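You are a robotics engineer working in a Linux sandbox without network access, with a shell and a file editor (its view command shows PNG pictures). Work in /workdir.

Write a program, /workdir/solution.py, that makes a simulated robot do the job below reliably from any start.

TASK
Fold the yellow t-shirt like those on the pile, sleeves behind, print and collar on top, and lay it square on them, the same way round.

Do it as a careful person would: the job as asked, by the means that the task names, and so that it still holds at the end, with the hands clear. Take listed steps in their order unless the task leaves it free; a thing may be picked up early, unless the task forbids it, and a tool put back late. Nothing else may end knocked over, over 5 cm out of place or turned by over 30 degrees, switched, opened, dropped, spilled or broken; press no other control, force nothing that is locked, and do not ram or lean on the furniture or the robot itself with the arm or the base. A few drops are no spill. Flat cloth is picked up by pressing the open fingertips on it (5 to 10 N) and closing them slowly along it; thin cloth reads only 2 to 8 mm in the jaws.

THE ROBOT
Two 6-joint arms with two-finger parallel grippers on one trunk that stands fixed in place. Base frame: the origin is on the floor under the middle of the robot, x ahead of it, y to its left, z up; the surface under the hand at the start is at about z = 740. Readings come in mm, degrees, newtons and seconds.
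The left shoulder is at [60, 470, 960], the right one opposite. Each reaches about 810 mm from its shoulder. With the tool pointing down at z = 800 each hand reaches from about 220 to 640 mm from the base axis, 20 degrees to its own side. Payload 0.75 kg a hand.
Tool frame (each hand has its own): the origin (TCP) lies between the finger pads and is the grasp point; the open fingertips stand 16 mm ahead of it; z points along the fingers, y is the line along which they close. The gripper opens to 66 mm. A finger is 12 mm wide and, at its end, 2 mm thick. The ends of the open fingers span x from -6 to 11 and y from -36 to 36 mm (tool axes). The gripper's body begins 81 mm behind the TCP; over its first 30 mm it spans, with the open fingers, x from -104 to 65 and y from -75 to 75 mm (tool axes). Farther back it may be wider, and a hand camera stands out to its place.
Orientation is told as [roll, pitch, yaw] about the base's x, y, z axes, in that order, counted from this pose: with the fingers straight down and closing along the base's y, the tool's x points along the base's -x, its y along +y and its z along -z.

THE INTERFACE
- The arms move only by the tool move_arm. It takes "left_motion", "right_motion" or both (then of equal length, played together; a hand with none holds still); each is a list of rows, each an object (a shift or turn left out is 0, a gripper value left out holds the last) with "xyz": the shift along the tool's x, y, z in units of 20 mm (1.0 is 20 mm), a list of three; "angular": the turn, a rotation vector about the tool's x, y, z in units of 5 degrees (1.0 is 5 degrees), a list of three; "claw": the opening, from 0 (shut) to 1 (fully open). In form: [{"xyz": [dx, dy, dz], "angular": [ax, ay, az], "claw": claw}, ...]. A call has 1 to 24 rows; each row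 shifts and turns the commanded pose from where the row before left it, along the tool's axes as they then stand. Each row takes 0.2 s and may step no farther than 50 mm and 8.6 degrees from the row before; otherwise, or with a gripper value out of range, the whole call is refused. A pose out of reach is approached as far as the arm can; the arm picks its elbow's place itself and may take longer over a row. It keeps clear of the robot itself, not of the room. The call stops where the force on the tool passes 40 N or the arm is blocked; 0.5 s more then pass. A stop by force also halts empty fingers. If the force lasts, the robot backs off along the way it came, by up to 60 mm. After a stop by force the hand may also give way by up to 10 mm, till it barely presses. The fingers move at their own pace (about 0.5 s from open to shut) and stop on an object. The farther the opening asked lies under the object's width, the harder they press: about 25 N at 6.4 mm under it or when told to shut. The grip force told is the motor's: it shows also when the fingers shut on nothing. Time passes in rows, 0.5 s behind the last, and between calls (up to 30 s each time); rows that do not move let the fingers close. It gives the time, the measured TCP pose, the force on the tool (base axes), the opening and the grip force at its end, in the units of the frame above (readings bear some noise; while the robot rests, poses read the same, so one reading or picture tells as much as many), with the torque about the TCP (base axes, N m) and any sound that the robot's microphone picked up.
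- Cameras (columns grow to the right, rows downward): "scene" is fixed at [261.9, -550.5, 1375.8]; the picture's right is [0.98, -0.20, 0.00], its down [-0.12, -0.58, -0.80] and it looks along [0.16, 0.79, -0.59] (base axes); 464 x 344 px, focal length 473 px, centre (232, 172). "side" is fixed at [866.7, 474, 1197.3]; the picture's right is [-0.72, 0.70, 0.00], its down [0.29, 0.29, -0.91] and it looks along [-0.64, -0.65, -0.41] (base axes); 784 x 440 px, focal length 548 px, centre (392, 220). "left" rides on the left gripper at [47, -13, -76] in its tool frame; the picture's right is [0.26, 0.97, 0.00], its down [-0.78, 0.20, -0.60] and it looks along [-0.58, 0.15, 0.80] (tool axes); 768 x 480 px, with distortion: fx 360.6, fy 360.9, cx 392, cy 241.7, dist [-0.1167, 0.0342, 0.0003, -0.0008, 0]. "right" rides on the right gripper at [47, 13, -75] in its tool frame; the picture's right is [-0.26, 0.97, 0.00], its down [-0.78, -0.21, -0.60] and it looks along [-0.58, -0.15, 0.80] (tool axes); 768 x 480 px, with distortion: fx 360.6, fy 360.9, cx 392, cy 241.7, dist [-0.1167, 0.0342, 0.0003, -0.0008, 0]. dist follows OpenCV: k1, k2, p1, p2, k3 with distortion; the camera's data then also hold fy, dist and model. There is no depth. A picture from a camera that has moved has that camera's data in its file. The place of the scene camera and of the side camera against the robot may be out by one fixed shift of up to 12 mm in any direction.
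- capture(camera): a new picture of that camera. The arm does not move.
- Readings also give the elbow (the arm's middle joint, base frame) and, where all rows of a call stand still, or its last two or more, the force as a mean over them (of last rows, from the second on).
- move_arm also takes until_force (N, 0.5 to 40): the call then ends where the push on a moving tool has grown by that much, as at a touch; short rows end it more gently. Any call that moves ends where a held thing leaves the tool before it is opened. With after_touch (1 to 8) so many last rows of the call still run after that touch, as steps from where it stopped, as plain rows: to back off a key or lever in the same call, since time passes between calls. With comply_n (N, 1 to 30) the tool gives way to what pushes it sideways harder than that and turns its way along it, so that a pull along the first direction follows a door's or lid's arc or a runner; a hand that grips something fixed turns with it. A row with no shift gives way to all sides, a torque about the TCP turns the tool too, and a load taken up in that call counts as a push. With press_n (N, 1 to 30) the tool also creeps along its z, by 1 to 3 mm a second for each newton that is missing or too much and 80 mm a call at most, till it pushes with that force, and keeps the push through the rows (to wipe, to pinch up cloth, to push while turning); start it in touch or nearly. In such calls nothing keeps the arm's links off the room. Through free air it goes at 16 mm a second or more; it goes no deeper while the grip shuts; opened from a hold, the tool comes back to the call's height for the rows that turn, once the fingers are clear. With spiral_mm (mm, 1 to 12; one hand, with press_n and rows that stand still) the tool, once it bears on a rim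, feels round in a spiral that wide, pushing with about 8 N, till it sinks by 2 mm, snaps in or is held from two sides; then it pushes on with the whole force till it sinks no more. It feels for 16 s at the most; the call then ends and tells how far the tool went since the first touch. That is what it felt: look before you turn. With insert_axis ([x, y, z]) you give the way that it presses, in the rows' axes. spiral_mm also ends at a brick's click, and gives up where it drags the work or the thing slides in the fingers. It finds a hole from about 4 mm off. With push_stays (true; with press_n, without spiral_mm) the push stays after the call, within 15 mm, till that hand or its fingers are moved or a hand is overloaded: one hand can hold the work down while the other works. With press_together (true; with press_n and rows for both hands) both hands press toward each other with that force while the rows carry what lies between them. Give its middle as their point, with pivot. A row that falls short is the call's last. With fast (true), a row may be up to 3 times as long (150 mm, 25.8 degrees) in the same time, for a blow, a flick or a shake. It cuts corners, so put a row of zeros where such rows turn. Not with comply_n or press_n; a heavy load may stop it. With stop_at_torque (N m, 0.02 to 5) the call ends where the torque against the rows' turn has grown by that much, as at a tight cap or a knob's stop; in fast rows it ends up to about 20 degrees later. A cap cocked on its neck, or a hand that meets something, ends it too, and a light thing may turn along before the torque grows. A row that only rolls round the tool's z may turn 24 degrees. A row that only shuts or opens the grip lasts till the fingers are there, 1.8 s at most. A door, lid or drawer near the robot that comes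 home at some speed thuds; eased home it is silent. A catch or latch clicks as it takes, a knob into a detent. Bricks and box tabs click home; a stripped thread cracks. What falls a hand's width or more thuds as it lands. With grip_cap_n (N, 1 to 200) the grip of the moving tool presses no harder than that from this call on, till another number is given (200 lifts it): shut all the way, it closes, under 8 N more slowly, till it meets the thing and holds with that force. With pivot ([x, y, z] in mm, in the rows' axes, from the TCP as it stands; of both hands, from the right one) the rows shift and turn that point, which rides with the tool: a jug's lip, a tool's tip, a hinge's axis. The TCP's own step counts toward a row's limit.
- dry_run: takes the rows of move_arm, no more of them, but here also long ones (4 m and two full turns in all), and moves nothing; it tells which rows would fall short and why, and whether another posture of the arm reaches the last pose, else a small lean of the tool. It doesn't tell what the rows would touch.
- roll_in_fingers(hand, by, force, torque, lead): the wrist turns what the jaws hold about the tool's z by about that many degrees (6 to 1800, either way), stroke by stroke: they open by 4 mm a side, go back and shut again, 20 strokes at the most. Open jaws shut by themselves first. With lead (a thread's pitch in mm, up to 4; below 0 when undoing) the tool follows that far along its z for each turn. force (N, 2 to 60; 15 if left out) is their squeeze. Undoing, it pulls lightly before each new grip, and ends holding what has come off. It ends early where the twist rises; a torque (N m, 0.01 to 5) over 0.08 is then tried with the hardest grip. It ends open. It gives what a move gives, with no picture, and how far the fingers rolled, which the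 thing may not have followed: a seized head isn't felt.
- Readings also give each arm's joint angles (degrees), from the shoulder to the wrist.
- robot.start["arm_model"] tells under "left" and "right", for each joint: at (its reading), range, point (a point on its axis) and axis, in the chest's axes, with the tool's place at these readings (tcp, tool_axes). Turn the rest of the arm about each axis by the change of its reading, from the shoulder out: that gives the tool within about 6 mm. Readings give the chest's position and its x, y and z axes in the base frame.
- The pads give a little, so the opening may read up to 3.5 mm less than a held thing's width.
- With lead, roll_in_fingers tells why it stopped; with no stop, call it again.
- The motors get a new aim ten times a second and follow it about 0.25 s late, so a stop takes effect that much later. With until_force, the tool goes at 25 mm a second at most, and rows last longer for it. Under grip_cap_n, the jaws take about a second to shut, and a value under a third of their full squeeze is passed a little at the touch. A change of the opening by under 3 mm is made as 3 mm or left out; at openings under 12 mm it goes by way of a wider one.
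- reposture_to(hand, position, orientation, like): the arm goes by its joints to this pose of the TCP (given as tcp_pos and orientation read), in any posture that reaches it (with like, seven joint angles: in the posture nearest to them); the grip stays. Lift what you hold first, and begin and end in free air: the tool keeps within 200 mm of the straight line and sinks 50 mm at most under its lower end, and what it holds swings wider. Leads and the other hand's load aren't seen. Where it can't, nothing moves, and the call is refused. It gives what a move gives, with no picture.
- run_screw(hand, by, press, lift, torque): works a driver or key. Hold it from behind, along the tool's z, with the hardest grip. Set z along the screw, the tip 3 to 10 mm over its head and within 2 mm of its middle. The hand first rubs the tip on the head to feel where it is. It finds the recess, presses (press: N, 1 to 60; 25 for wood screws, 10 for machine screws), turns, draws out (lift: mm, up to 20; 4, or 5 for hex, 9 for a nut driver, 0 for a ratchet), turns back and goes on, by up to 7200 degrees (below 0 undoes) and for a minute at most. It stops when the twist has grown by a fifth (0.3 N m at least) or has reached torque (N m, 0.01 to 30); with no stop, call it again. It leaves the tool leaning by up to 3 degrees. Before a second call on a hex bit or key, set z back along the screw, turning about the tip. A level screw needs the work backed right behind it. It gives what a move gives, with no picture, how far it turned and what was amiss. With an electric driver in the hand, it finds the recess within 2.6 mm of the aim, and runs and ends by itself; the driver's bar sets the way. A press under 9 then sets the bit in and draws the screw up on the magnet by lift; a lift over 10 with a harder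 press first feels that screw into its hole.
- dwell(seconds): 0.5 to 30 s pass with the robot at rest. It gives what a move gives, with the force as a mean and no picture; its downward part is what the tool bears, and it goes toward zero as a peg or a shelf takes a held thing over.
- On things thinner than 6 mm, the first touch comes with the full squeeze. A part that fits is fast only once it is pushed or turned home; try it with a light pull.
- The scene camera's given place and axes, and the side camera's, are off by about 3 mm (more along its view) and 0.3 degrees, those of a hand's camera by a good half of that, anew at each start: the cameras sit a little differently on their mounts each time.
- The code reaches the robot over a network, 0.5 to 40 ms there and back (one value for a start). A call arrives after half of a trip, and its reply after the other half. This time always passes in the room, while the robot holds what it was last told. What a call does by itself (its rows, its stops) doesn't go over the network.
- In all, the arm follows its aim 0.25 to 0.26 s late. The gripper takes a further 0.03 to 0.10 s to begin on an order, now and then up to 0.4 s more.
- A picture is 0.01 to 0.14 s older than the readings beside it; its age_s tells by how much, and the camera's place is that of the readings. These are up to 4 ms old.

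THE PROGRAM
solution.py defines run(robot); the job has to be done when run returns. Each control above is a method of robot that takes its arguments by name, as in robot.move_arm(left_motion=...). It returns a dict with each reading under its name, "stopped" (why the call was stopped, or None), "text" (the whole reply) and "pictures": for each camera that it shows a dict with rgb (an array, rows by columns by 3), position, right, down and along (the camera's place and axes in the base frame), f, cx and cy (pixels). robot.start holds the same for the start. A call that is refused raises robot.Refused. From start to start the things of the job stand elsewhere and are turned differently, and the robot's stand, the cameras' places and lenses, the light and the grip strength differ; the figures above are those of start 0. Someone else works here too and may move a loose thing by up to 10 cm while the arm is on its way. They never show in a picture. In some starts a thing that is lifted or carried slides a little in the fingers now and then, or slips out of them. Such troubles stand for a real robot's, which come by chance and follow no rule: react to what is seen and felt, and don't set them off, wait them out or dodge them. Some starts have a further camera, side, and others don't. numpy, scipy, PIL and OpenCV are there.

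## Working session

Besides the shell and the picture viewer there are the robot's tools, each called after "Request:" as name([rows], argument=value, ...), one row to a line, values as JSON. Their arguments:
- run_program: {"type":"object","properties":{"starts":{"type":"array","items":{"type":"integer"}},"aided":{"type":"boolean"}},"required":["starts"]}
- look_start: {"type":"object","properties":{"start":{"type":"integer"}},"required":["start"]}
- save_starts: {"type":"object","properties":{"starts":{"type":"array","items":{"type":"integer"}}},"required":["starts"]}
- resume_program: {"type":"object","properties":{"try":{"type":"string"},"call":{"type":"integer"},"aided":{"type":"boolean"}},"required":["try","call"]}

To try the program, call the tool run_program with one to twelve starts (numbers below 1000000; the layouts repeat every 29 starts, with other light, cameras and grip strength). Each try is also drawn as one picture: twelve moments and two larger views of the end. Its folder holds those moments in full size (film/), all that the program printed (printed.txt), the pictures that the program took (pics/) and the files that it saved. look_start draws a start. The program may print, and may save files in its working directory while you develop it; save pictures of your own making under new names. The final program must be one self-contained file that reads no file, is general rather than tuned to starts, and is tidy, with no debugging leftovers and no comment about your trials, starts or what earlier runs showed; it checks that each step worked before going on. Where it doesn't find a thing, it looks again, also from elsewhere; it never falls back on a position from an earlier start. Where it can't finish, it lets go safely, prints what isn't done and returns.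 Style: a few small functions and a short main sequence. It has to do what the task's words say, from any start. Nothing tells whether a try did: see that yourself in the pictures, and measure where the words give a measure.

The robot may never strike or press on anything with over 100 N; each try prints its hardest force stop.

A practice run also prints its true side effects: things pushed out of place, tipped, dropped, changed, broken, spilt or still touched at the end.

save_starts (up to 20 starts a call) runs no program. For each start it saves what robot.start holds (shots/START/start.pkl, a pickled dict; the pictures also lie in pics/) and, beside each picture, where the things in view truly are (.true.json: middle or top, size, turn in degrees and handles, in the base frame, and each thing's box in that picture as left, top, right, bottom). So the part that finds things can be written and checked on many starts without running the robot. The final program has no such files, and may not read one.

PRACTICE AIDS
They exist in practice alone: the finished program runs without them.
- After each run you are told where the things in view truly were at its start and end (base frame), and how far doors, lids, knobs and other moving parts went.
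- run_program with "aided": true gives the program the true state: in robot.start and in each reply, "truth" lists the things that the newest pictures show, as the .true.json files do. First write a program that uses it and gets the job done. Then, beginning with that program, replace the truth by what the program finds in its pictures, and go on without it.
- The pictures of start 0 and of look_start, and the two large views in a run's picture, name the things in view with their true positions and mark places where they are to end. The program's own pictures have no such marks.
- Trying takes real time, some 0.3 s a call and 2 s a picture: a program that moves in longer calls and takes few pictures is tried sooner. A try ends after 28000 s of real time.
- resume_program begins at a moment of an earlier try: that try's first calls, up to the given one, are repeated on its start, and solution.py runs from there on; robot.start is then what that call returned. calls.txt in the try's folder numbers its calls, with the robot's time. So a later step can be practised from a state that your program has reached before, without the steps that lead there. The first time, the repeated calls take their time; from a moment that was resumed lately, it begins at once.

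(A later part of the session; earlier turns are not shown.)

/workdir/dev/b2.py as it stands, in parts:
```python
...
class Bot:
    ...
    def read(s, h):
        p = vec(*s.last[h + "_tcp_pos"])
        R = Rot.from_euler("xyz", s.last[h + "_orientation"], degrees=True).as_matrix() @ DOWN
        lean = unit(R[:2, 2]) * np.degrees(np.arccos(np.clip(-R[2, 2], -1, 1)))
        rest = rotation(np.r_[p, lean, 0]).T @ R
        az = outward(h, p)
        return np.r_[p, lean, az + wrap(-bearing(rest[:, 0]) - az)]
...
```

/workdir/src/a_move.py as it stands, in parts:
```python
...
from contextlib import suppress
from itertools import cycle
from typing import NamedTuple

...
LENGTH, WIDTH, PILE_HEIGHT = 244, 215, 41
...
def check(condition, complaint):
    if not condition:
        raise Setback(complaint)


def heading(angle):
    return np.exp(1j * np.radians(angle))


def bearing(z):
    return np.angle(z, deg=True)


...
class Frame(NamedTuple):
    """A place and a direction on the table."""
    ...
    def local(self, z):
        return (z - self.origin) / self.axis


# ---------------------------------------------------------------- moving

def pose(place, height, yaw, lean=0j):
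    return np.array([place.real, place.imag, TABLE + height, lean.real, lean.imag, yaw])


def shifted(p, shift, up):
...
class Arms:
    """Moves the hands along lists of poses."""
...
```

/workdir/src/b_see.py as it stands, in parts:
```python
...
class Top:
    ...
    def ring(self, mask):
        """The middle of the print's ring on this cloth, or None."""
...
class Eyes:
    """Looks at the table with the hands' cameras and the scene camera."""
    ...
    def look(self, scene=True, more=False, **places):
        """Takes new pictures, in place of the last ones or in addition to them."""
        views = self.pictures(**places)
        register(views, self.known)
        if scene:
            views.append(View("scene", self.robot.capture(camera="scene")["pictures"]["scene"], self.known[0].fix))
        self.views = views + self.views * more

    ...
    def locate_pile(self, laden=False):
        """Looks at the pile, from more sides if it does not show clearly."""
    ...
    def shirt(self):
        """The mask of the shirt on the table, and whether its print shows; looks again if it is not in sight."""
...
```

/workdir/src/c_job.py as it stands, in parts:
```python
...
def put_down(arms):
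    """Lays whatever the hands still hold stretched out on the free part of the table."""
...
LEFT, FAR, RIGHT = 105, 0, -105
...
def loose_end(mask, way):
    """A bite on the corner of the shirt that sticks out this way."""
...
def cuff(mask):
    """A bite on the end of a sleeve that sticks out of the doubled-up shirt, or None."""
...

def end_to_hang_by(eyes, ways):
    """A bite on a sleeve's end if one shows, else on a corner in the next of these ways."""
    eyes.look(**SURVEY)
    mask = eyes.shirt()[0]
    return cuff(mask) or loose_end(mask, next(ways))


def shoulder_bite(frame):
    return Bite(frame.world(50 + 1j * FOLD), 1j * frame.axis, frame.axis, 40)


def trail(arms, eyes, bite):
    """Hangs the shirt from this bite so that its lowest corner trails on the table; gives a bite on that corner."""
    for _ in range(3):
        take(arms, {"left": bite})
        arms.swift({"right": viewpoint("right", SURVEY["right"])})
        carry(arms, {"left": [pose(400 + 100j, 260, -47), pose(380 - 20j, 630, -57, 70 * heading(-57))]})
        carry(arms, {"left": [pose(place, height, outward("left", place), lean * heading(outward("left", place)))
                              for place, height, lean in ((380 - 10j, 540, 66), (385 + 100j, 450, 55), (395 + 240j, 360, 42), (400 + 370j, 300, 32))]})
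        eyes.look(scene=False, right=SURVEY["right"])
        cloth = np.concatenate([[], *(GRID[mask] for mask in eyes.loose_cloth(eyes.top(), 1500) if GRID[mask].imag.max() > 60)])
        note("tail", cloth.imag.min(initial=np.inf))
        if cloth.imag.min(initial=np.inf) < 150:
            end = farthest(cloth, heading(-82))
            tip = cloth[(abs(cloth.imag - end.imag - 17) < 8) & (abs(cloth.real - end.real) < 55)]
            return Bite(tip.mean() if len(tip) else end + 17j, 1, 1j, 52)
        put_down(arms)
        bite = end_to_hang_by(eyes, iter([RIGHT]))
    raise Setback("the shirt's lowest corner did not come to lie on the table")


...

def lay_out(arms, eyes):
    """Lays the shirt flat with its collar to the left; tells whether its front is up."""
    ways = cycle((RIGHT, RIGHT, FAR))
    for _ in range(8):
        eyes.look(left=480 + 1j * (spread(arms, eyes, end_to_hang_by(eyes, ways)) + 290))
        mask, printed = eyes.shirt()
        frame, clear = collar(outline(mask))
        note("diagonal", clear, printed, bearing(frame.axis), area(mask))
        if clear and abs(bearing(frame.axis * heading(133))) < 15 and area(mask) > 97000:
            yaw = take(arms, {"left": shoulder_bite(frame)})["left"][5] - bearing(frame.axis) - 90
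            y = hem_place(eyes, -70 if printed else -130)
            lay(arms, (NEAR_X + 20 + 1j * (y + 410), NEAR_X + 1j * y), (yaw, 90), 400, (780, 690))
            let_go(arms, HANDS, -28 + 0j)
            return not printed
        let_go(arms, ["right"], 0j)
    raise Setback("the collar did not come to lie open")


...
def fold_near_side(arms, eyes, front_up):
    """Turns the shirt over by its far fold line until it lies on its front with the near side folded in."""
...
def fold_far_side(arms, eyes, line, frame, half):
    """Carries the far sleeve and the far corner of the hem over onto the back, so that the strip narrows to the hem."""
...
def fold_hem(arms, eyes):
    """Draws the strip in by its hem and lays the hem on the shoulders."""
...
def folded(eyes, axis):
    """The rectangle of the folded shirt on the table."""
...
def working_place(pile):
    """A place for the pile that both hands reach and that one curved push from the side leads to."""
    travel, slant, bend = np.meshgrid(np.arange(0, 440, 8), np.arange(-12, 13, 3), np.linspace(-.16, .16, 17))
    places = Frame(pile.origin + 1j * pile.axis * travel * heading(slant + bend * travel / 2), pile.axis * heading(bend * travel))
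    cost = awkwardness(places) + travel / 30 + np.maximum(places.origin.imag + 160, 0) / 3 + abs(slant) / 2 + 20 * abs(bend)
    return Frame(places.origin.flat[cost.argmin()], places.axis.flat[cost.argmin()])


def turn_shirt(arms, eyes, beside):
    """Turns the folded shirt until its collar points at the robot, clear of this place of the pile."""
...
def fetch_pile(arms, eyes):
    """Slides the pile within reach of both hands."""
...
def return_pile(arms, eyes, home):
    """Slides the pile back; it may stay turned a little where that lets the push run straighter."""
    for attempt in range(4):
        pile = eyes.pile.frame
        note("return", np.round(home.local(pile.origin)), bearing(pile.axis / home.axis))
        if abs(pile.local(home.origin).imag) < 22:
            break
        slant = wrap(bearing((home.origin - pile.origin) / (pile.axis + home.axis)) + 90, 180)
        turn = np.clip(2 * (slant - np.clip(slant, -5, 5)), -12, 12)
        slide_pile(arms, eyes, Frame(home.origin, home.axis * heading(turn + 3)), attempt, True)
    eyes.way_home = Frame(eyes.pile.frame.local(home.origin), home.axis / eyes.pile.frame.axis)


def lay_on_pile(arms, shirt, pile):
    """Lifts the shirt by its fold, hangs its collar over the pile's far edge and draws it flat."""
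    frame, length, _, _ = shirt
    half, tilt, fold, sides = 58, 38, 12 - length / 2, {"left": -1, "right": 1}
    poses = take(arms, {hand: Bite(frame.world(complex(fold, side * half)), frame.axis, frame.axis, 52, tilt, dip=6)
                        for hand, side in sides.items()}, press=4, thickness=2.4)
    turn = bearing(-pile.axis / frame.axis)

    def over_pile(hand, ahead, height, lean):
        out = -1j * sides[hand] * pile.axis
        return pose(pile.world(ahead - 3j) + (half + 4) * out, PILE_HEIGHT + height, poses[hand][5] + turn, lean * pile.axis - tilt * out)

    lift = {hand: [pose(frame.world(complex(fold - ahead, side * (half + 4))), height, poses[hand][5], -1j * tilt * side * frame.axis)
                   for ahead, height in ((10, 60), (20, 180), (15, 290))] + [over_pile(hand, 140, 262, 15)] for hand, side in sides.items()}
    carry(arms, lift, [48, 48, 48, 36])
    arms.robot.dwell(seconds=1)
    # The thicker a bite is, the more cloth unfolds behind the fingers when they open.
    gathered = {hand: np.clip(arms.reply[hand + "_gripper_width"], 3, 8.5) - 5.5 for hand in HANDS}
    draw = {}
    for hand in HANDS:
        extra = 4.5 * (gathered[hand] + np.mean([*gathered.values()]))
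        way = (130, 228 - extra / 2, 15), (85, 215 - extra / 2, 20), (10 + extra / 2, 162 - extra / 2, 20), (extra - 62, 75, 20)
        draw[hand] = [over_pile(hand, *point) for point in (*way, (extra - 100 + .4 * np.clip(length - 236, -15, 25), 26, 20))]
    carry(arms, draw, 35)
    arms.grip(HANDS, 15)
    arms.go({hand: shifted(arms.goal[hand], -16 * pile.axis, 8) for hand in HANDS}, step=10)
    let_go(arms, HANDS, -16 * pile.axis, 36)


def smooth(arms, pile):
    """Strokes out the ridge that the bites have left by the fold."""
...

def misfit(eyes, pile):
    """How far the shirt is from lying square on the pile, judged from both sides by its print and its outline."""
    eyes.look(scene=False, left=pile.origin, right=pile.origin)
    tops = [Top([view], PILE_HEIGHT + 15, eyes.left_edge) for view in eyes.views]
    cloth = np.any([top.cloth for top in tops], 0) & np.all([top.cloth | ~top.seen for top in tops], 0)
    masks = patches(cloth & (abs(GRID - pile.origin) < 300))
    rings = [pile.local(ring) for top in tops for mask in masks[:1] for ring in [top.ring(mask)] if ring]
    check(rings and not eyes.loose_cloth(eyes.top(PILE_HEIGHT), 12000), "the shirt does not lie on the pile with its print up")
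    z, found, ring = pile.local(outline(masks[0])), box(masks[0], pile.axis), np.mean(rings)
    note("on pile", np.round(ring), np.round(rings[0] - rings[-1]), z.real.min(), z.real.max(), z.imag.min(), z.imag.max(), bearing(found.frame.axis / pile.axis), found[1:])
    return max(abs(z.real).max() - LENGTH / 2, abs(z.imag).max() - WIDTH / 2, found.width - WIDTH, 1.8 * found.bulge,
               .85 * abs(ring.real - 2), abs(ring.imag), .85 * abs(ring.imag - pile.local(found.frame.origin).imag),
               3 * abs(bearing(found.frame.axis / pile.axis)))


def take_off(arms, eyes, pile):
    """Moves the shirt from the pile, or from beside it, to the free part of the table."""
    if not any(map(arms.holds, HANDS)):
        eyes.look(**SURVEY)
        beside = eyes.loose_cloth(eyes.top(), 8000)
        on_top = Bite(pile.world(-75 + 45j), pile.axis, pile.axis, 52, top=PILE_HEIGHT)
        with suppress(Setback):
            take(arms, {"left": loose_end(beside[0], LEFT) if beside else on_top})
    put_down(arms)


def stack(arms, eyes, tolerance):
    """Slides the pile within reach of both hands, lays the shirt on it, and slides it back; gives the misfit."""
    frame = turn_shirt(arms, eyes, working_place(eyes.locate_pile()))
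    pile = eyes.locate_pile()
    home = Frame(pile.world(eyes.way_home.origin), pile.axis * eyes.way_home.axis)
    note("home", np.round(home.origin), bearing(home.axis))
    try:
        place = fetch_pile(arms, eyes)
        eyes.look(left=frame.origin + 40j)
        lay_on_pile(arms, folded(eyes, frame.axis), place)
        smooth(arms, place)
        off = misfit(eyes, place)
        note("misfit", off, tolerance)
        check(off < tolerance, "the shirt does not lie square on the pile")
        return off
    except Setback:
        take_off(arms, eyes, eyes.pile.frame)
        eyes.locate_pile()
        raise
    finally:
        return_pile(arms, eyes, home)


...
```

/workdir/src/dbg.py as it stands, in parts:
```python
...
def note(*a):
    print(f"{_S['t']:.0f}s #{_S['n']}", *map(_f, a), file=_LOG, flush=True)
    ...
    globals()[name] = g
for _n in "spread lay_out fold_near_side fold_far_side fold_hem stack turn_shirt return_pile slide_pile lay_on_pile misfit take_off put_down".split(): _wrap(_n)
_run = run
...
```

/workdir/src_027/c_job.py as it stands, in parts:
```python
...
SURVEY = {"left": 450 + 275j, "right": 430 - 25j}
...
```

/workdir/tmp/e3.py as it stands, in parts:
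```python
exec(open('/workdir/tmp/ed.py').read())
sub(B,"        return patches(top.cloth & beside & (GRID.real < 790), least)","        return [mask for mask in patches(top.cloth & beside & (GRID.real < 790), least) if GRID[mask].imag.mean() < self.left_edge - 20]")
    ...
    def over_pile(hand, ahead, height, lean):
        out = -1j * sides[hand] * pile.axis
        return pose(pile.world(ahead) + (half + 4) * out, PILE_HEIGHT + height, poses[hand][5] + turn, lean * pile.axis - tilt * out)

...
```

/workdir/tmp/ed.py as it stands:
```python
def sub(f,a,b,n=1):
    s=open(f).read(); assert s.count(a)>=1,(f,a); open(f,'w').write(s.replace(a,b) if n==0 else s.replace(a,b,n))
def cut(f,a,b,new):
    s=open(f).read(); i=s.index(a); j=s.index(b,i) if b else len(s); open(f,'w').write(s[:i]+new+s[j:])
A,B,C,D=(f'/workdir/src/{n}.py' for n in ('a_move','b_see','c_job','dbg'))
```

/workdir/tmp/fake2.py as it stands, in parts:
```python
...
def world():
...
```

```bash
cd /workdir; cat src/b_see.py
```

```text
# ---------------------------------------------------------------- seeing

CELL, CORNER, SHAPE = 2.0, 120 - 780j, (410, 720)
GRID = CORNER + CELL * flat(np.stack(np.indices(SHAPE), -1))
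WORKTOP = (abs(GRID.real - 520) < 230) & (abs(GRID.imag + 120) < 450)
SURVEY = {"left": 450 + 235j, "right": 430 + 0j}
ASIDE = {"left": 450 + 235j, "right": 460 - 420j}
FINGERS = ([(0, 120), (300, 108), (300, 180), (140, 480), (0, 480)],
           [(480, 200), (508, 165), (768, 285), (768, 480), (525, 480)])


def blur(image, sigma):
    return cv2.GaussianBlur(image.astype(np.float32), (0, 0), sigma)


def morph(mask, kind, radius):
    disc = cv2.getStructuringElement(cv2.MORPH_ELLIPSE, (2 * int(radius / CELL) + 1,) * 2)
    return cv2.morphologyEx(mask.astype(np.uint8), kind, disc) > 0


def patches(mask, least=5000):
    """The connected parts of a mask with more than this area, the largest first."""
    _, labels, stats, _ = cv2.connectedComponentsWithStats(mask.astype(np.uint8))
    areas = stats[1:, cv2.CC_STAT_AREA] * CELL ** 2
    return [labels == i + 1 for i in np.argsort(-areas) if areas[i] > least]


class View:
    """One picture, with a correction (turn in degrees, shift in mm) of its camera's pose."""

    def __init__(self, name, picture, fix=(0,) * 6):
        self.picture, self.fix = picture, np.array(fix, float)
        self.doubt = np.repeat((3, 6) if name in HANDS else (.3, 8), 3)
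        self.trust = 1 if name in HANDS else .3
        free = np.ones(picture["rgb"].shape[:2], np.uint8)
        for finger in map(np.array, FINGERS if name in HANDS else ()):
            if name == "right":
                finger[:, 0] = np.where(finger[:, 0] < 768, 784 - finger[:, 0], 0)
            cv2.fillPoly(free, [finger], 0)
        self.layers = np.dstack([np.log(blur(picture["rgb"], .7) + 3), free]).astype(np.float32)

    def camera(self, fix):
        axes = np.array([self.picture[key] for key in ("right", "down", "along")], float)
        return self.picture["position"] + fix[3:], cv2.Rodrigues(np.radians(fix[:3]))[0].T @ axes

    def rays(self, places, height=0):
        position, axes = self.camera(self.fix)
        return (np.stack([places.real, places.imag, np.full(places.shape, TABLE + height)], -1) - position) @ axes.T

    def hits(self, rays, fix):
        position, axes = self.camera(fix)
        rays = rays @ axes
        return flat(position) + flat(rays) * (TABLE - position[2]) / rays[:, 2]

    def from_above(self, height=0):
        """On the grid at this height: the logarithm of the colours, how steeply they are seen, and where wood is."""
        p, rays = self.picture, self.rays(GRID, height)
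        k1, k2 = p.get("dist", (0, 0))[:2]
        u = rays[..., :2] / np.maximum(rays[..., 2:], 1)
        r = np.minimum((u ** 2).sum(-1, keepdims=True), 3)
        u = u * (1 + k1 * r + k2 * r * r) * (p["f"], p.get("fy", p["f"])) + (p["cx"], p["cy"])
        top = cv2.remap(self.layers, np.clip(u, -9, 9999).astype(np.float32), None, cv2.INTER_LINEAR)
        steep = (p["position"][2] - TABLE - height) / np.linalg.norm(rays, axis=-1)
        steep *= (top[..., 3] > .99) & (steep > .33)
        red, yellow = top[..., 0] - top[..., 1], top[..., 1] - top[..., 2]
        bare = WORKTOP & (steep > 0) & (yellow < .3)
        red, yellow = (tint - np.median(tint[bare] if bare.any() else np.inf) for tint in (red, yellow))
        wood = (steep > 0) & (top[..., 1] > 3.2) & (red > -.14) & (yellow < .34) & (yellow < red + .2)
        return top[..., :3], steep, wood

    def read_grain(self):
        colour, _, wood = self.from_above()
        self.wood = mask = morph(wood, cv2.MORPH_ERODE, 6).astype(np.float32)

        def mean(image, sigma):
            return blur(image * mask, sigma) / (blur(mask, sigma) + 1e-4)

        bands = [mean(c, 1.5) - mean(c, 7) for c in (colour[..., 0] - colour[..., 2], colour.mean(-1))]
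        self.grain = np.dstack([band * mask / (np.sqrt(mean(band ** 2, 14)) + 1e-3) for band in bands])


def grain_matches(a, b, reach, half=22):
    """Pairs of places at which two views show the same patch of the wood's grain."""
    size = 2 * half + 1
    cover = [cv2.blur(view.wood, (size, size), borderType=cv2.BORDER_CONSTANT) for view in (a, b)]
    pairs = []
    for i, j in np.argwhere(((cover[0] > .85) & (cover[1] > .6))[half:-half:18, half:-half:18]) * 18:
        i0, j0 = max(i - reach, 0), max(j - reach, 0)
        patch = a.grain[i:i + size, j:j + size]
        score = cv2.matchTemplate(b.grain[i0:i + size + reach, j0:j + size + reach], patch, cv2.TM_CCORR)
        u, v = np.unravel_index(score.argmax(), score.shape)
        if score[u, v] > .42 * patch.size and 0 < u < score.shape[0] - 1 and 0 < v < score.shape[1] - 1:
            pairs.append([GRID[i + half, j + half], GRID[i0 + u + half, j0 + v + half]])
    return np.array(pairs)


def register(views, known=()):
    """Corrects the views' poses until they agree on the grain, with each other and with the known ones."""
    everyone = [*views, *known]
    for reach, tolerance in (40, 10), (12, 3), (5, 2):
        for view in views:
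            view.read_grain()
        links = [(i, j, a.rays(pairs[:, 0]), b.rays(pairs[:, 1]))
                 for i, a in enumerate(views) for j, b in enumerate(everyone) if j > i
                 for pairs in [grain_matches(a, b, reach)] if len(pairs) >= 4]

        def misfit(x):
            fixes = [*x.reshape(-1, 6), *(view.fix for view in known)]
            out = [fix / view.doubt for fix, view in zip(fixes, views)]
            for i, j, a, b in links:
                gap = (everyone[i].hits(a, fixes[i]) - everyone[j].hits(b, fixes[j])) / tolerance
                size = abs(gap) ** 2 + 1e-9
                out.append((.5 * gap * np.sqrt(np.log1p(size) / size)).view(float))
            return np.concatenate(out)

        best = least_squares(misfit, np.ravel([view.fix for view in views]), max_nfev=20).x
        for view, fix in zip(views, best.reshape(-1, 6)):
            view.fix = fix


def below_median(image, radius=30):
    """By how much each cell lies under the median of its surroundings."""
    return cv2.medianBlur(np.clip(image * 100 + 100, 0, 255).astype(np.uint8), int(radius / CELL) * 2 + 1) / 100 - 1 - image


class Top:
    """Where the views together show wood, yellow cloth and its print, seen from above."""

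    def __init__(self, views, height=4, left_edge=np.inf):
        yellow, self.wood, self.seen, self.close = np.zeros((4, *SHAPE), bool)
        ink, best = np.zeros((2, *SHAPE))
        for view in views:
            colour, steep, wood = view.from_above(height)
            if not wood.any():
                continue
            red, green, blue = np.moveaxis(colour - np.median(colour[wood], axis=0), -1, 0)
            cloth = (steep > 0) & (green - blue > np.interp(green, (-.6, -.2, .35, .9), (.48, .34, .34, .12)))
            cloth &= np.where(GRID.imag < left_edge, green > -1, (green > .1) & (green - blue > .34))
            clear = cv2.distanceTransform((steep > 0).astype(np.uint8), cv2.DIST_L2, 3).clip(max=8)
            merit = clear * steep ** 2 * view.trust
            for gap, share in (4, .2), (24, .01):
                merit *= np.where(morph(cloth | wood, cv2.MORPH_CLOSE, gap), 1, share)
            self.close |= (steep > 0) & (view.trust == 1)
            use = merit > best
            best[use], yellow[use], self.wood[use], self.seen[use] = merit[use], cloth[use], wood[use], True
            ink[use] = np.minimum(below_median(red - blue), 1.5 * below_median(red))[use]
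        yellow = morph(yellow, cv2.MORPH_OPEN, 2)
        self.cloth = ndimage.binary_fill_holes(yellow | morph(yellow, cv2.MORPH_CLOSE, 14) & ~self.wood)
        self.ink = np.maximum(ink - .07, 0) * morph(self.cloth, cv2.MORPH_ERODE, 10)

    def left_edge(self):
        """The y at which the table ends on the left."""
        rows = (GRID[:, 0].real > 300) & (GRID[:, 0].real < 780)
        share = self.wood[rows].sum(0) / ((self.seen & ~self.cloth)[rows].sum(0) + 1)
        beyond = (GRID[0].imag > 0) & (share < .75)
        return GRID[0].imag[beyond].min(initial=GRID.imag.max())

    def ring(self, mask):
        """The middle of the print's ring on this cloth, or None."""
        ink = self.ink * mask
        dense = blur(ink, 5)
        if dense.max() < .15:
            return None
        ring = GRID.flat[dense.argmax()]
        for _ in range(3):
            ring = np.average(GRID, weights=ink * (abs(GRID - ring) < 26))
        return ring

    def logo(self, mask):
        """The frame of the print on this cloth (in its ring, towards the collar), or None."""
        ring = self.ring(mask)
        if ring is None:
            return None
        text = self.ink * mask * (abs(GRID - ring) > 30) * (abs(GRID - ring) < 95)
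        return Frame(ring, unit(ring - np.average(GRID, weights=text))) if text.sum() > 10 else None


def resampled(line, step=4):
    length = np.r_[0, np.cumsum(abs(np.diff(line)))]
    return np.interp(np.arange(0, length[-1], step), length, line)


def area(mask):
    return mask.sum() * CELL ** 2


def outline(mask):
    """Points round the mask, clockwise and 4 mm apart."""
    contours = cv2.findContours(mask.astype(np.uint8), cv2.RETR_EXTERNAL, cv2.CHAIN_APPROX_NONE)[0]
    line = CORNER + CELL * flat(max(contours, key=len)[:, 0, ::-1])
    line = ndimage.gaussian_filter1d(line, 2, mode="wrap")
    return resampled(line if (line.conj() * np.roll(line, 1)).imag.sum() > 0 else line[::-1])


class Box(NamedTuple):
    """A rectangle of cloth; its frame lies in its middle."""
    frame: Frame
    length: float
    width: float
    bulge: float


def box(mask, axis):
    """The rectangle whose sides follow the mask's edges, with its length roughly along this axis."""
    line = outline(mask)
    edges = np.roll(line, 10) - line
    for _ in range(4):
        off = wrap(bearing(edges / axis), 90)
        axis = axis * heading(np.average(off, weights=1 / (1 + (off / 12) ** 4)))
    z = line / axis
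    middle = complex(z.real.max() + z.real.min(), z.imag.max() + z.imag.min()) / 2
    z = z - middle
    ends, sides = z.real[abs(z.imag) < .75 * z.imag.max()], z.imag[abs(z.real) < .7 * z.real.max()]
    low, high = (complex(*(sign * np.percentile(sign * v[sign * v > 0], 70) for v in (ends, sides))) for sign in (-1, 1))
    size, z = high - low, z - (high + low) / 2
    bulge = np.maximum(abs(z.real) - size.real / 2, abs(z.imag) - size.imag / 2).max()
    return Box(Frame((middle + (high + low) / 2) * axis, axis), size.real, size.imag, bulge)


# The flat shirt's outline from the collar over one shoulder: real parts count towards the hem, imaginary ones sideways.
COLLAR = [-53j, 14 - 30j, 19, 14 + 30j, 53j, 42 + 146j]
SLEEVE = [108 + 268j, 205 + 218j]
CUFF = [-35j, 0, 104, 104 - 35j]


def matches(line, corners):
    """For each point of the outline: the frame that fits these corners to it from there on, and the misfit."""
    model = resampled(np.array(corners))
    runs = line[(np.arange(len(line))[:, None] + np.arange(len(model))) % len(line)]
    axes = unit(runs @ (model - model.mean()).conj())
    origins = runs.mean(1) - axes * model.mean()
    return origins, axes, np.sqrt((abs(origins[:, None] + axes[:, None] * model - runs) ** 2).mean(1))


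def collar(line):
    """The shirt's frame at its collar, and whether the collar, a shoulder and its sleeve show clearly."""
    rough = matches(line, COLLAR + SLEEVE)[2]
    origins, axes, fine = matches(line, COLLAR)
    i = (rough + 2 * fine).argmin()
    return Frame(origins[i], axes[i]), rough[i] < 16 and fine[i] < 7.5


def farthest(line, direction):
    return line[(line / direction).real.argmax()]


class Eyes:
    """Looks at the table with the hands' cameras and the scene camera."""

    def __init__(self, robot, arms):
        self.robot, self.arms = robot, arms
        pictures = robot.start["pictures"]
        fixed = [View(name, pictures[name]) for name in ("scene", "side") if name in pictures]
        self.views = self.pictures(**SURVEY) + self.pictures(right=ASIDE["right"])
        self.known = fixed + self.views
        register(self.known)
        for view in self.known:
            view.read_grain()
        self.views.append(fixed[0])
        self.left_edge = Top(self.views).left_edge()
        note('left edge', self.left_edge)
        self.pile, self.way_home = None, Frame(0j, 1)
        self.find_pile()

    def pictures(self, **places):
        """Pictures of these places; any other empty hand gets out of the way."""
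        idle = {hand: place for hand, place in ASIDE.items() if not self.arms.holds(hand)}
        self.arms.swift({hand: viewpoint(hand, place) for hand, place in {**idle, **places}.items()})
        return [View(hand, self.robot.capture(camera=hand)["pictures"][hand]) for hand in places]

    def look(self, scene=True, more=False, **places):
        """Takes new pictures, in place of the last ones or in addition to them."""
        views = self.pictures(**places)
        register(views, self.known)
        if scene:
            views.append(View("scene", self.robot.capture(camera="scene")["pictures"]["scene"], self.known[0].fix))
        self.views = views + self.views * more

    def top(self, height=4):
        return Top(self.views, height, self.left_edge)

    def find_pile(self, laden=False):
        """Notes the rectangle of the pile, with its axis towards the collars; tells whether it showed clearly."""
        top = self.top(PILE_HEIGHT + (5 if laden else -9))
        masks = patches(morph(top.cloth, cv2.MORPH_OPEN, 12), 20000)
        if laden:
            found = [(box(mask, self.pile.frame.axis), mask) for mask in masks if abs(GRID[mask].mean() - self.pile.frame.origin) < 220]
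        else:
            found = [(box(mask, logo.axis), mask) for mask in masks for logo in [top.logo(mask)] if logo and logo.origin.imag < 0]
        if self.pile:
            found = [pair for pair in found if pair[0].length < LENGTH + 70 and pair[0].width < WIDTH + 70]
        if not found:
            return False
        self.pile, mask = min(found, key=lambda pair: pair[0].frame.origin.imag)
        sized = self.pile.bulge < 15 and abs(self.pile.length - LENGTH + 8) < 18 and abs(self.pile.width - WIDTH) < 22
        return top.close[morph(mask, cv2.MORPH_DILATE, 8)].all() and (sized or laden)

    def locate_pile(self, laden=False):
        """Looks at the pile, from more sides if it does not show clearly."""
        for shift in 0, -80 + 80j, -120j, 80 + 150j:
            self.look(scene=False, more=shift != 0, right=shift + (self.pile.frame.origin if self.pile else ASIDE["right"]))
            clear = self.find_pile(laden)
            note("laden" if laden else "clear", clear, *(np.round(self.pile.frame.origin), bearing(self.pile.frame.axis), self.pile[1:]) if self.pile else ())
            if clear:
                break
        check(self.pile, "the pile is not in sight")
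        return self.pile.frame

    def loose_cloth(self, top, least):
        """The patches of cloth on the table beside the pile."""
        z = self.pile.frame.local(GRID)
        beside = ((abs(z.real) > LENGTH / 2 + 26) | (abs(z.imag) > WIDTH / 2 + 26)) & (z.imag > -WIDTH / 2)
        return [mask for mask in patches(top.cloth & beside & (GRID.real < 790), least) if GRID[mask].imag.mean() < self.left_edge - 20]

    def shirt(self):
        """The mask of the shirt on the table, and whether its print shows; looks again if it is not in sight."""
        for place in None, 380 + 80j, 560 + 330j:
            if place:
                self.look(more=True, left=place)
            top = self.top()
            for mask in self.loose_cloth(top, 12000):
                return mask, area(top.ink * mask) > 280
        raise Setback("the shirt is not in sight")
```

```bash
cd /workdir; for f in a_move b_see c_job; do cp src/$f.py tmp/${f}_v6.py; done; cat tmp/reg.py | head -60; python3 tmp/reg.py 2>&1 | tail -60
```

```text
import glob,re,sys,numpy as np
np.set_printoptions(suppress=True,precision=1,linewidth=200)
R=[]
for r in sys.argv[1:]:
  for f in sorted(glob.glob(f'runs/{r}_*/log.txt')):
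    L=open(f).read().split('\n'); dip=re.search(r"'dip': (\d+)",L[1]); dip=int(dip[1]) if dip else 0
    for i in [i for i,l in enumerate(L) if 'STEP lay_on_pile' in l]:
        pre='\n'.join(L[:i]); b=re.findall(r'bundle \((\S+)\) (\S+) \((\S+) (\S+) (\S+)\)',pre); c=re.findall(r'clear \w+ \(([^)]*)\) (\S+)',pre)[-1]; st=re.findall(r'strip \S+ \S+ \((\S+) (\S+) (\S+)\) (\S+) (\S+)',pre)[-1]
        B=complex(b[-1][0]); ax=np.exp(1j*np.radians(float(b[-1][1]))); Lb=float(b[-1][2]); P=complex(c[0]); pa=np.exp(1j*np.radians(float(c[1])))
        M={'left':[],'right':[]}; res=None
        for l in L[i:]:
            m=re.search(r'\. (\w+) (\d+) \[([^]]*)\] err \[([^]]*)\] F \[([^]]*)\] w (\S+)',l)
            if m: M[m[1]].append(np.r_[np.array(m[3].split()+m[4].split()+m[5].split(),float),float(m[6])])
            if 'on pile' in l: res=l.split('on pile')[1].replace('(',' ').replace(')',' ').split(); break
            if 'SETBACK' in l: break
        if not res or res[0]=='None': continue
        o=[]
        for h in M:
            k=[j for j,q in enumerate(M[h]) if q[12]<12]; k=[j for j in k if M[h][j][2]<800][-1]; a=M[h][k]; e=M[h][k+2]
            zb=(complex(a[0]+a[6],a[1]+a[7])-B)/ax; ze=(complex(e[0]+e[6],e[1]+e[7])-P)/pa
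            o+= [zb.real+Lb/2,zb.imag,M[h][k+1][12],ze.real,ze.imag]
        ring=complex(res[0]); row=[dip,float(st[0]),float(b[-len(b) if False else -1][2]),*o,ring.real,ring.imag,float(res[2]),float(res[3]),float(res[4]),float(res[5]),float(res[6]),abs(complex(res[1]))]
        R.append(row); print(f[5:-8].replace('_start',':').ljust(7),' '.join(f'{v:6.1f}' if j in(5,10) else f'{v:4.0f}' for j,v in enumerate(row)))
np.save('tmp/reg.npy',R)
```

```bash
cd /workdir; grep -h "cuff\|diagonal\| flat \|SETBACK" runs/058_start133/log.txt | head -60; echo; grep -h "on pile\|misfit [0-9]" runs/05[78]_start*/log.txt
```

```text
8s #9 cuff 6.7 (318+239j) 27956.0
45s #29 diagonal True False -128.0 107244.0
70s #41 flat True (472+322j) -93.3 -95.5 99.2 17.6 (479+100j)
94s #53 flat False (459+380j) -94.5 -94.6 106.6 16.6 (496+157j)
140s #80 SETBACK fold_hem the fingers found no hold on the cloth
160s #94 cuff 6.5 (424+11j) 38500.0
191s #113 cuff 4.2 (427+326j) 43092.0
228s #133 diagonal False False -136.2 84144.0
234s #139 cuff 9.0 (293+290j) 86004.0
270s #159 diagonal False False 11.4 95300.0
275s #165 cuff 8.6 (528+169j) 95856.0
311s #185 diagonal False True 10.8 121760.0
316s #191 cuff 4.7 (328-133j) 127168.0
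353s #211 diagonal True False -142.5 105920.0
372s #223 flat True (447+317j) -93.8 -101.7 93.1 108.5 (449-48j)
372s #223 SETBACK fold_near_side the hem does not lie open
379s #231 cuff 5.6 (646+145j) 97484.0
414s #251 diagonal True False -138.8 107016.0
434s #263 flat True (453+320j) -90.0 -98.4 111.5 122.0 (448-63j)
434s #263 SETBACK fold_near_side the hem does not lie open
442s #271 cuff 2.6 (658+159j) 100436.0
478s #291 diagonal True False -143.2 107680.0
502s #303 flat True (443+335j) -90.1 -100.0 89.4 111.8 (456-67j)
502s #303 SETBACK fold_near_side the hem does not lie open
510s #311 cuff 3.1 (664+180j) 100672.0
547s #331 diagonal True False -138.1 113476.0
567s #343 flat True (461+322j) -96.4 -89.2 115.8 109.9 (459-98j)
567s #343 SETBACK fold_near_side the hem does not lie open
575s #351 cuff 4.8 (666+146j) 101496.0
612s #371 diagonal True False -137.2 111572.0
642s #387 flat True (439+339j) -92.6 -92.7 95.1 107.0 (466-76j)
642s #387 SETBACK fold_near_side the hem does not lie open
650s #395 cuff 4.5 (650+174j) 98252.0
686s #415 diagonal True False -139.2 113016.0
706s #427 flat True (455+329j) -92.9 -99.2 101.0 110.0 (443-57j)
706s #427 SETBACK fold_near_side the hem does not lie open
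712s #435 cuff 3.7 (666+163j) 89404.0

188s #108 on pile (-13-3j) (1-11j) -135.0 115.3 -110.4 125.4 -1.3 (246.0 221.6 9.7)
188s #108 misfit 17.9 22
198s #113 on pile (-17-2j) (1-9j) -136.2 115.6 -110.4 125.6 -1.7 (246.9 221.4 10.6)
186s #108 on pile (-12-19j) (-2-12j) -133.2 116.9 -107.3 123.1 -1.1 (245.9 224.5 4.4)
186s #108 misfit 19.5 22
196s #113 on pile (-16-20j) (-1-13j) -135.4 116.9 -107.7 122.9 -1.4 (247.9 225.0 3.6)
174s #108 on pile (-6-11j) (-3-15j) -123.1 118.4 -103.3 117.1 2.5 (235.1 205.6 8.0)
174s #108 misfit 14.4 22
184s #113 on pile (-14-12j) (-3-14j) -127.7 114.9 -102.5 115.5 1.5 (237.7 207.7 5.4)
403s #235 on pile (4-27j) (-1-9j) -116.4 131.0 -119.4 111.1 0.2 (238.7 225.0 8.3)
403s #235 misfit 26.9 23
412s #240 on pile (-0-23j) (-1-9j) -118.2 126.2 -119.6 111.2 0.4 (238.3 225.1 5.6)
199s #109 on pile (-2-14j) (-1-10j) -124.7 112.4 -105.6 112.8 0.9 (234.0 211.1 3.8)
199s #109 misfit 14.2 22
209s #114 on pile (-9-15j) (-0-9j) -126.9 112.5 -108.2 113.2 0.6 (237.3 211.4 5.5)
191s #108 on pile (26-4j) (-1-10j) -107.9 134.0 -100.5 111.0 -0.4 (237.7 206.6 2.7)
191s #108 misfit 17.0 22
200s #113 on pile (23-3j) (-2-9j) -107.6 133.4 -100.8 110.2 -1.0 (236.4 206.0 3.0)
178s #108 on pile (-2-15j) -7j -122.7 123.0 -112.7 117.1 -1.0 (235.1 224.1 5.9)
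178s #108 misfit 15.2 22
188s #113 on pile (-8-12j) -8j -123.5 121.1 -115.0 117.1 -1.3 (237.0 225.6 5.1)
197s #108 on pile (25+15j) (-1-8j) -116.5 133.4 -122.4 114.7 2.0 (238.7 230.0 8.2)
197s #108 misfit 16.5 22
208s #113 on pile (18+14j) (-0-8j) -120.4 132.2 -122.4 115.4 1.8 (241.9 230.6 8.7)
210s #109 on pile (-7-17j) (1-4j) -128.1 116.0 -126.6 104.8 -0.6 (239.4 225.8 3.8)
210s #109 misfit 19.1 22
220s #114 on pile (-9-16j) (1-3j) -129.0 116.1 -126.5 104.8 -1.0 (240.6 225.0 3.7)
202s #127 on pile (5+6j) (-0-12j) -111.2 129.9 -110.4 102.3 -1.6 (234.0 205.2 5.6)
202s #127 misfit 10.1 22
211s #132 on pile (5+7j) (-0-12j) -112.3 129.7 -110.4 102.1 -1.6 (235.7 205.4 5.1)
249s #146 on pile (-11-26j) (1-5j) -127.8 118.8 -115.8 118.9 1.1 (241.0 227.7 3.4)
249s #146 misfit 26.2 22
259s #151 on pile (-16-24j) -4j -129.5 118.9 -116.4 119.0 1.5 (243.6 228.9 4.5)
542s #316 on pile (2-22j) (-2-6j) -121.7 121.6 -118.9 112.8 -1.2 (236.0 226.5 5.7)
542s #316 misfit 21.7 23
552s #321 on pile (-4-20j) (-2-6j) -123.8 120.4 -120.0 113.3 -1.5 (237.2 228.3 5.3)
183s #110 on pile (-7-10j) (1-6j) -130.0 117.4 -107.4 108.8 -0.5 (242.5 207.3 8.6)
183s #110 misfit 15.4 22
260s #151 on pile (-12-7j) (1-8j) -128.6 113.9 -103.5 115.9 1.4 (239.9 214.0 3.5)
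260s #151 misfit 11.6 23
206s #133 on pile (-15-5j) (-3-9j) -137.1 111.7 -104.7 119.8 3.7 (244.5 219.8 3.6)
206s #133 misfit 15.1 22
183s #110 on pile (3-0j) (-2-7j) -138.9 123.2 -115.2 113.7 0.3 (254.3 220.0 7.4)
183s #110 misfit 16.9 22
182s #111 on pile (6-3j) (-1-4j) -126.8 123.5 -110.1 128.6 1.9 (242.5 229.4 7.4)
182s #111 misfit 21.1 22
185s #118 on pile (9-11j) (-2-7j) -134.3 131.0 -105.0 113.4 -4.5 (252.7 215.4 6.2)
185s #118 misfit 13.6 22
196s #129 on pile (12-22j) (-5-8j) -131.5 131.9 -97.2 124.8 -3.5 (246.6 217.4 7.9)
196s #129 misfit 32.5 22
548s #352 on pile (2-22j) (-3-8j) -119.0 125.0 -107.5 126.0 0.6 (241.3 225.9 5.3)
548s #352 misfit 24.5 23
213s #130 on pile (1-2j) -10j -123.0 122.8 -102.9 126.6 2.5 (238.8 223.4 5.6)
213s #130 misfit 19.1 22
180s #110 on pile (4-7j) (-2-2j) -130.8 127.3 -118.7 108.2 -7.9 (235.5 220.7 5.4)
180s #110 misfit 23.8 22
520s #305 on pile (5-22j) (-3-5j) -129.6 128.8 -131.0 108.4 -10.1 (232.3 226.8 3.7)
520s #305 misfit 30.2 24
831s #486 on pile (7+4j) (-3-8j) -128.6 139.0 -112.3 109.9 -9.5 (238.3 217.6 6.9)
831s #486 misfit 28.4 25
177s #110 on pile (-0-10j) (-2-13j) -118.6 133.3 -113.7 107.2 -3.4 (235.9 218.2 9.3)
177s #110 misfit 16.7 22
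190s #110 on pile (-22-9j) (-1-13j) -131.8 113.0 -94.6 109.7 0.3 (241.9 201.5 1.7)
190s #110 misfit 20.2 22
```

```bash
cd /workdir; cat tmp/sh.py; ls runs/058_start133 | tr '\n' ' '
```

```text
# sh.py RUN cols scale  start[:i,j,k|:pattern] ...   -> tmp/a.png
import sys,glob,cv2,numpy as np,os
sys.path.insert(0,'/workdir/tmp'); from geo import grid
run,cols,sc=sys.argv[1],int(sys.argv[2]),float(sys.argv[3]); L=[]
X=eval(os.environ.get('X','(160,820)')); Y=eval(os.environ.get('Y','(-330,560)'))
for a in sys.argv[4:]:
    s,*sel=a.split(':'); F=sorted(glob.glob(f'runs/{run}_start{s}/top*.png'))
    if sel:
        F=[f for k in sel[0].split(',') for f in ([g for g in F if os.path.basename(g).startswith(f'top{int(k):02d}')] if k.isdigit() else F[int(k):][:1] if k[0]=='-' else [g for g in F if k in g])]
    for f in F:
        im=cv2.imread(f)[(X[0]-120)//2:(X[1]-120)//2,(Y[0]+780)//2:(Y[1]+780)//2][::-1,::-1]
        im=cv2.resize(im,None,fx=sc,fy=sc,interpolation=cv2.INTER_AREA if sc<1 else cv2.INTER_CUBIC)
        cv2.putText(im,s+':'+os.path.basename(f)[3:-4][:14],(3,12),0,.42,(0,255,0)); L.append(im)
cv2.imwrite('tmp/a.png',grid(L,cols))
calls.txt film film.png log.txt pics printed.txt solution.py top01_None.png top02_lay_out.png top03_spread.png top04_lay_out.png top05_fold_near_side.png top06_fold_near_side.png top07_fold_hem.png top08_None.png top09_lay_out.png top10_spread.png top11_spread.png top12_spread.png top13_lay_out.png top14_lay_out.png top15_spread.png top16_lay_out.png top17_lay_out.png top18_spread.png top19_lay_out.png top20_lay_out.png top21_spread.png top22_lay_out.png top23_fold_near_side.png top24_None.png top25_lay_out.png top26_spread.png top27_lay_out.png top28_fold_near_side.png top29_None.png top30_lay_out.png top31_spread.png top32_lay_out.png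 top33_fold_near_side.png top34_None.png top35_lay_out.png top36_spread.png top37_lay_out.png top38_fold_near_side.png top39_None.png top40_lay_out.png top41_spread.png top42_lay_out.png top43_fold_near_side.png top44_None.png top45_lay_out.png top46_spread.png top47_lay_out.png top48_fold_near_side.png top49_None.png top50_lay_out.png top51_spread.png 
```

```bash
cd /workdir; python3 tmp/sh.py 058 4 0.9 133:21,22,23,25,26,27,28,30,31,32,33,35
```

```text
(no output)
```

View /workdir/tmp/a.png

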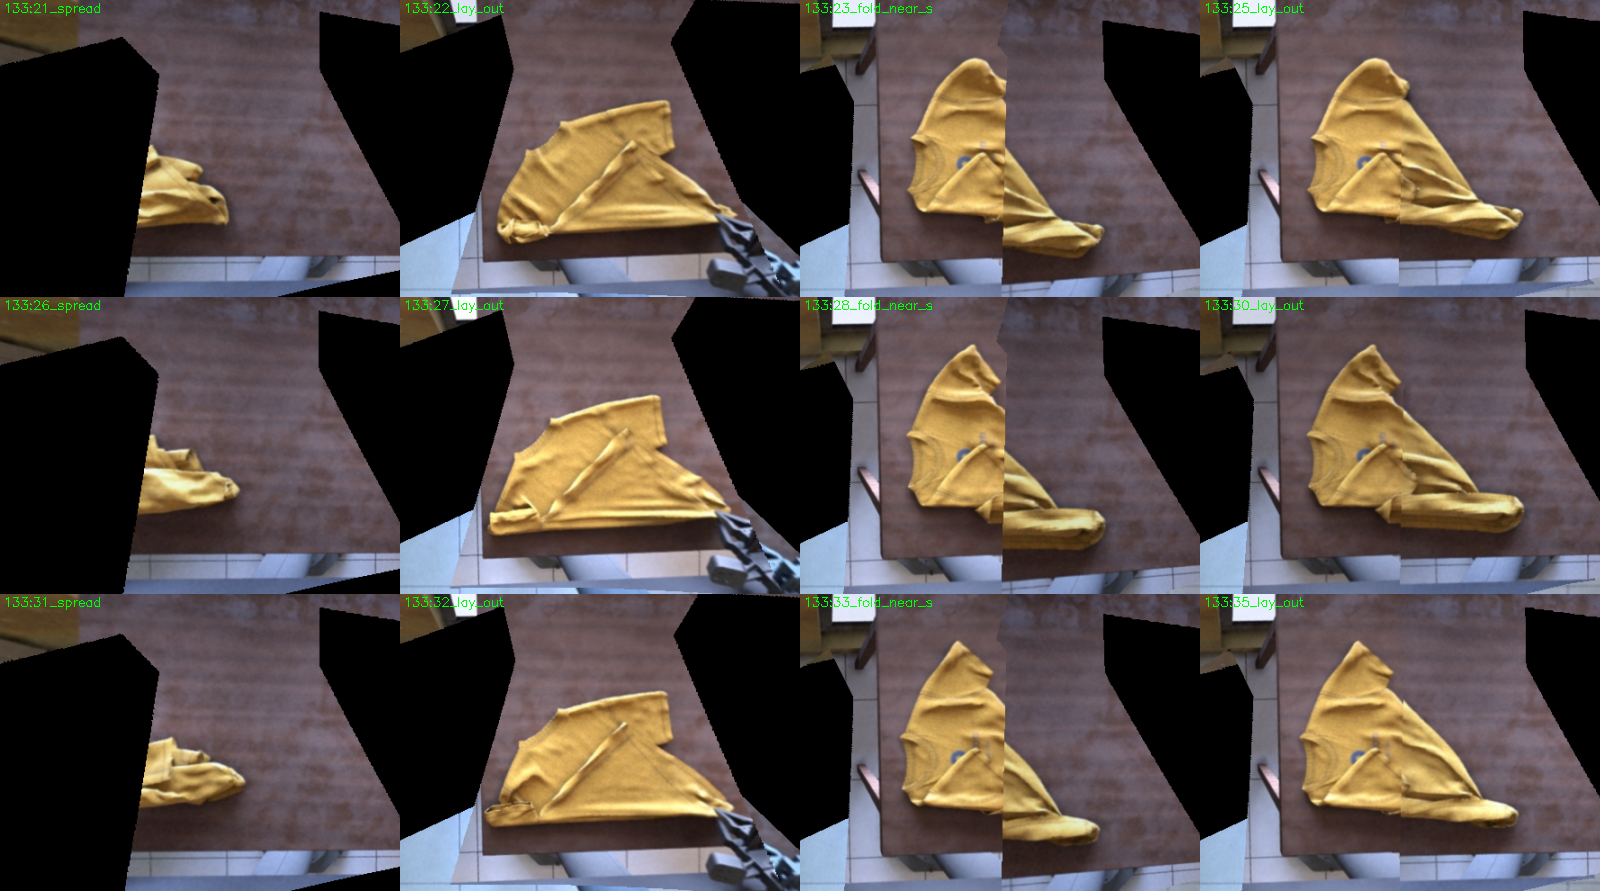

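```bash
cd /workdir; cat > tmp/e59.py <<'EOF'
exec(open('/workdir/tmp/ed.py').read())
sub(A,"from itertools import cycle\n","from itertools import count\n")
cut(C,"def end_to_hang_by","def shoulder_bite",'''def end_to_hang_by(eyes, turn=0):
    """A bite on a sleeve's end if one shows, else on a corner; the choice varies by turns, to get out of a tangle."""
    eyes.look(**SURVEY)
    mask = eyes.shirt()[0]
    return turn % 5 < 4 and cuff(mask) or loose_end(mask, FAR if turn % 3 == 2 else RIGHT)


''')
sub(C,"end_to_hang_by(eyes, iter([RIGHT]))","end_to_hang_by(eyes)")
sub(C,"def lay_out(arms, eyes):","def lay_out(arms, eyes, turns):")
sub(C,"    ways = cycle((RIGHT, RIGHT, FAR))\n","")
sub(C,"end_to_hang_by(eyes, ways)) + 290","end_to_hang_by(eyes, next(turns))) + 290")
sub(C,"press=4, thickness=2.4)","press=4, thickness=3.6)")
sub(C,"pile.world(ahead - 3j)","pile.world(ahead)")
cut(C,"def misfit(eyes, pile):","    eyes.look(scene=False, left=pile",'''def landing(eyes, pile):
    """The shirt's frame in that of the pile, and how far it is from lying square, judged from both sides."""
''')
cut(C,"    return max(abs(z.real).max() - LENGTH / 2","def take_off",'''    frame = Frame(complex(ring.real - 2, pile.local(found.frame.origin).imag), found.frame.axis / pile.axis)
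    edges = abs(z.real).max() - LENGTH / 2, abs(z.imag).max() - WIDTH / 2, found.width - WIDTH, 1.8 * found.bulge
    centring = frame.origin.real, ring.imag + 3, ring.imag - frame.origin.imag + 5
    return frame, max(*edges, .85 * np.abs(centring).max(), 3 * abs(bearing(frame.axis)))


def corrected(aim, miss):
    """The aim for the next landing, after one that missed the pile's frame by this much."""
    origin = aim.origin - .6 * miss.origin
    turn = np.clip(bearing(aim.axis) - .75 * bearing(miss.axis), -8, 8)
    return Frame(origin * min(1, 15 / (abs(origin) + 1e-9)), heading(turn))


''')
cut(C,"def stack(arms, eyes, tolerance):",None,'''def stack(arms, eyes, aims):
    """Slides the pile within reach of both hands, lays the shirt on it, and slides it back; gives the misfit."""
    frame = turn_shirt(arms, eyes, working_place(eyes.locate_pile()))
    home = eyes.locate_pile().outer(eyes.way_home)
    note("home", np.round(home.origin), bearing(home.axis))
    try:
        place = fetch_pile(arms, eyes)
        eyes.look(left=frame.origin + 40j)
        aim = place.outer(aims[-1])
        lay_on_pile(arms, folded(eyes, frame.axis), aim)
        smooth(arms, aim)
        miss, misfit = landing(eyes, place)
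        note("misfit", misfit, np.round(aims[-1].origin), bearing(aims[-1].axis))
        aims.append(corrected(aims[-1], miss))
        check(misfit < np.interp(len(aims) - 1, (1, 4, 6, 8), (21, 24, 25, 45)), "the shirt does not lie square on the pile")
        return misfit
    except Setback:
        take_off(arms, eyes, eyes.pile.frame)
        eyes.locate_pile()
        raise
    finally:
        return_pile(arms, eyes, home)


def run(robot):
    arms, eyes, turns, aims = Arms(robot), None, count(), [Frame(-4j, heading(1))]
    for _ in range(12):
        try:
            eyes = eyes or Eyes(robot, arms)
            eyes.locate_pile()
            front_up = lay_out(arms, eyes, turns)
            fold_far_side(arms, eyes, *fold_near_side(arms, eyes, front_up))
            fold_hem(arms, eyes)
            misfit = stack(arms, eyes, aims)
            print("The shirt lies folded on the pile," if misfit < 25 else "Not done: the shirt lies on the pile, but only",
                  f"square to within {misfit:.0f} mm.")
            if abs(eyes.way_home.origin) > 50:
                print("Not done: the pile is not back in its place.")
            return
        except (Setback, IndexError, ValueError) as setback:
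            print("Setback:", setback)
            put_down(arms)
    print("Not done: the shirt is not folded on the pile.")
''')
sub(A,'''        return (z - self.origin) / self.axis

''','''        return (z - self.origin) / self.axis

    def outer(self, frame):
        return Frame(self.world(frame.origin), self.axis * frame.axis)

    def inner(self, frame):
        return Frame(self.local(frame.origin), frame.axis / self.axis)

''')
sub(C,"eyes.way_home = Frame(eyes.pile.frame.local(home.origin), home.axis / eyes.pile.frame.axis)","eyes.way_home = eyes.pile.frame.inner(home)")
sub(C,'''    frame = Frame(complex(ring.real - 2, pile.local(found.frame.origin).imag), found.frame.axis / pile.axis)
''','''    middle, axis = pile.inner(found.frame)
''')
sub(C,'''    centring = frame.origin.real, ring.imag + 3, ring.imag - frame.origin.imag + 5
    return frame, max(*edges, .85 * np.abs(centring).max(), 3 * abs(bearing(frame.axis)))''','''    centring = np.abs([ring.real - 2, ring.imag + 3, ring.imag - middle.imag + 5])
    return Frame(complex(ring.real - 2, middle.imag), axis), max(*edges, .85 * centring.max(), 3 * abs(bearing(axis)))''')
sub(D,"lay_on_pile misfit take_off","lay_on_pile landing take_off")
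EOF
python3 tmp/e59.py; grep -n "misfit" tmp/fake2.py tmp/fin2.py | head; cat tmp/bite.py | head -30
```

```text
tmp/fake2.py:81:if os.environ.get('BAD'): S.misfit=lambda *a: 99; S.VAR['until']=100
tmp/fin2.py:7:    for m in re.finditer(r'#(\d+) LOOK \d+ misfit fix \[.*?(\[[^]]*\])\]\n',full):
tmp/fin2.py:9:        p=loadpic(F[caps.index(int(m[1]))]); fix=np.array(eval(m[2])); r=re.search(r'(?:misfit|smoothed) (\d+)|SETBACK misfit',full[m.end():])
import glob,re,sys,numpy as np
rows=[]
for r in sys.argv[1:]:
  for f in sorted(glob.glob(f'runs/{r}_*/log.txt')):
    T=open(f).read(); fx=re.findall(r'LOOK \d+ fold_hem fix (.*)',T)
    for m in re.finditer('STEP lay_on_pile',T):
        L=T[m.end():].split('STEP')[0]; o=re.search(r'on pile \(?([^ )]+)\)? \S+ (\S+) (\S+) (\S+) (\S+) (\S+)',T[m.end():]); s=f[5:-8].replace('_start',':').ljust(8); key=None
        for h in 'left','right':
            M=[np.array((q[0]+' '+q[1]+' '+q[2]+' '+q[3]).split(),float) for q in re.findall(r'\. '+h+r' \d+ \[([^]]*)\] err \[([^]]*)\] F \[([^]]*)\] w (\S+)',L)]
            s+=' | '+' ; '.join('(%.0f,%.0f) z%.1f F%3.0f w%.1f'%(M[i][0],M[i][1],M[i-1][2]+M[i-1][8]-740,M[i-1][11],M[i][12]) for i in range(1,len(M)) if M[i][12]<12<M[i-1][12])
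            key=key or [q[12] for q in M if q[12]<12][0]
        fix=eval(fx[0]); rows.append((key,s+' | fixL %s fixR %s skew %s'%(np.round(fix[0][:3],1),np.round(fix[1][:3],1),o[6] if o else '')))
for k,s in sorted(rows): print(s)
```

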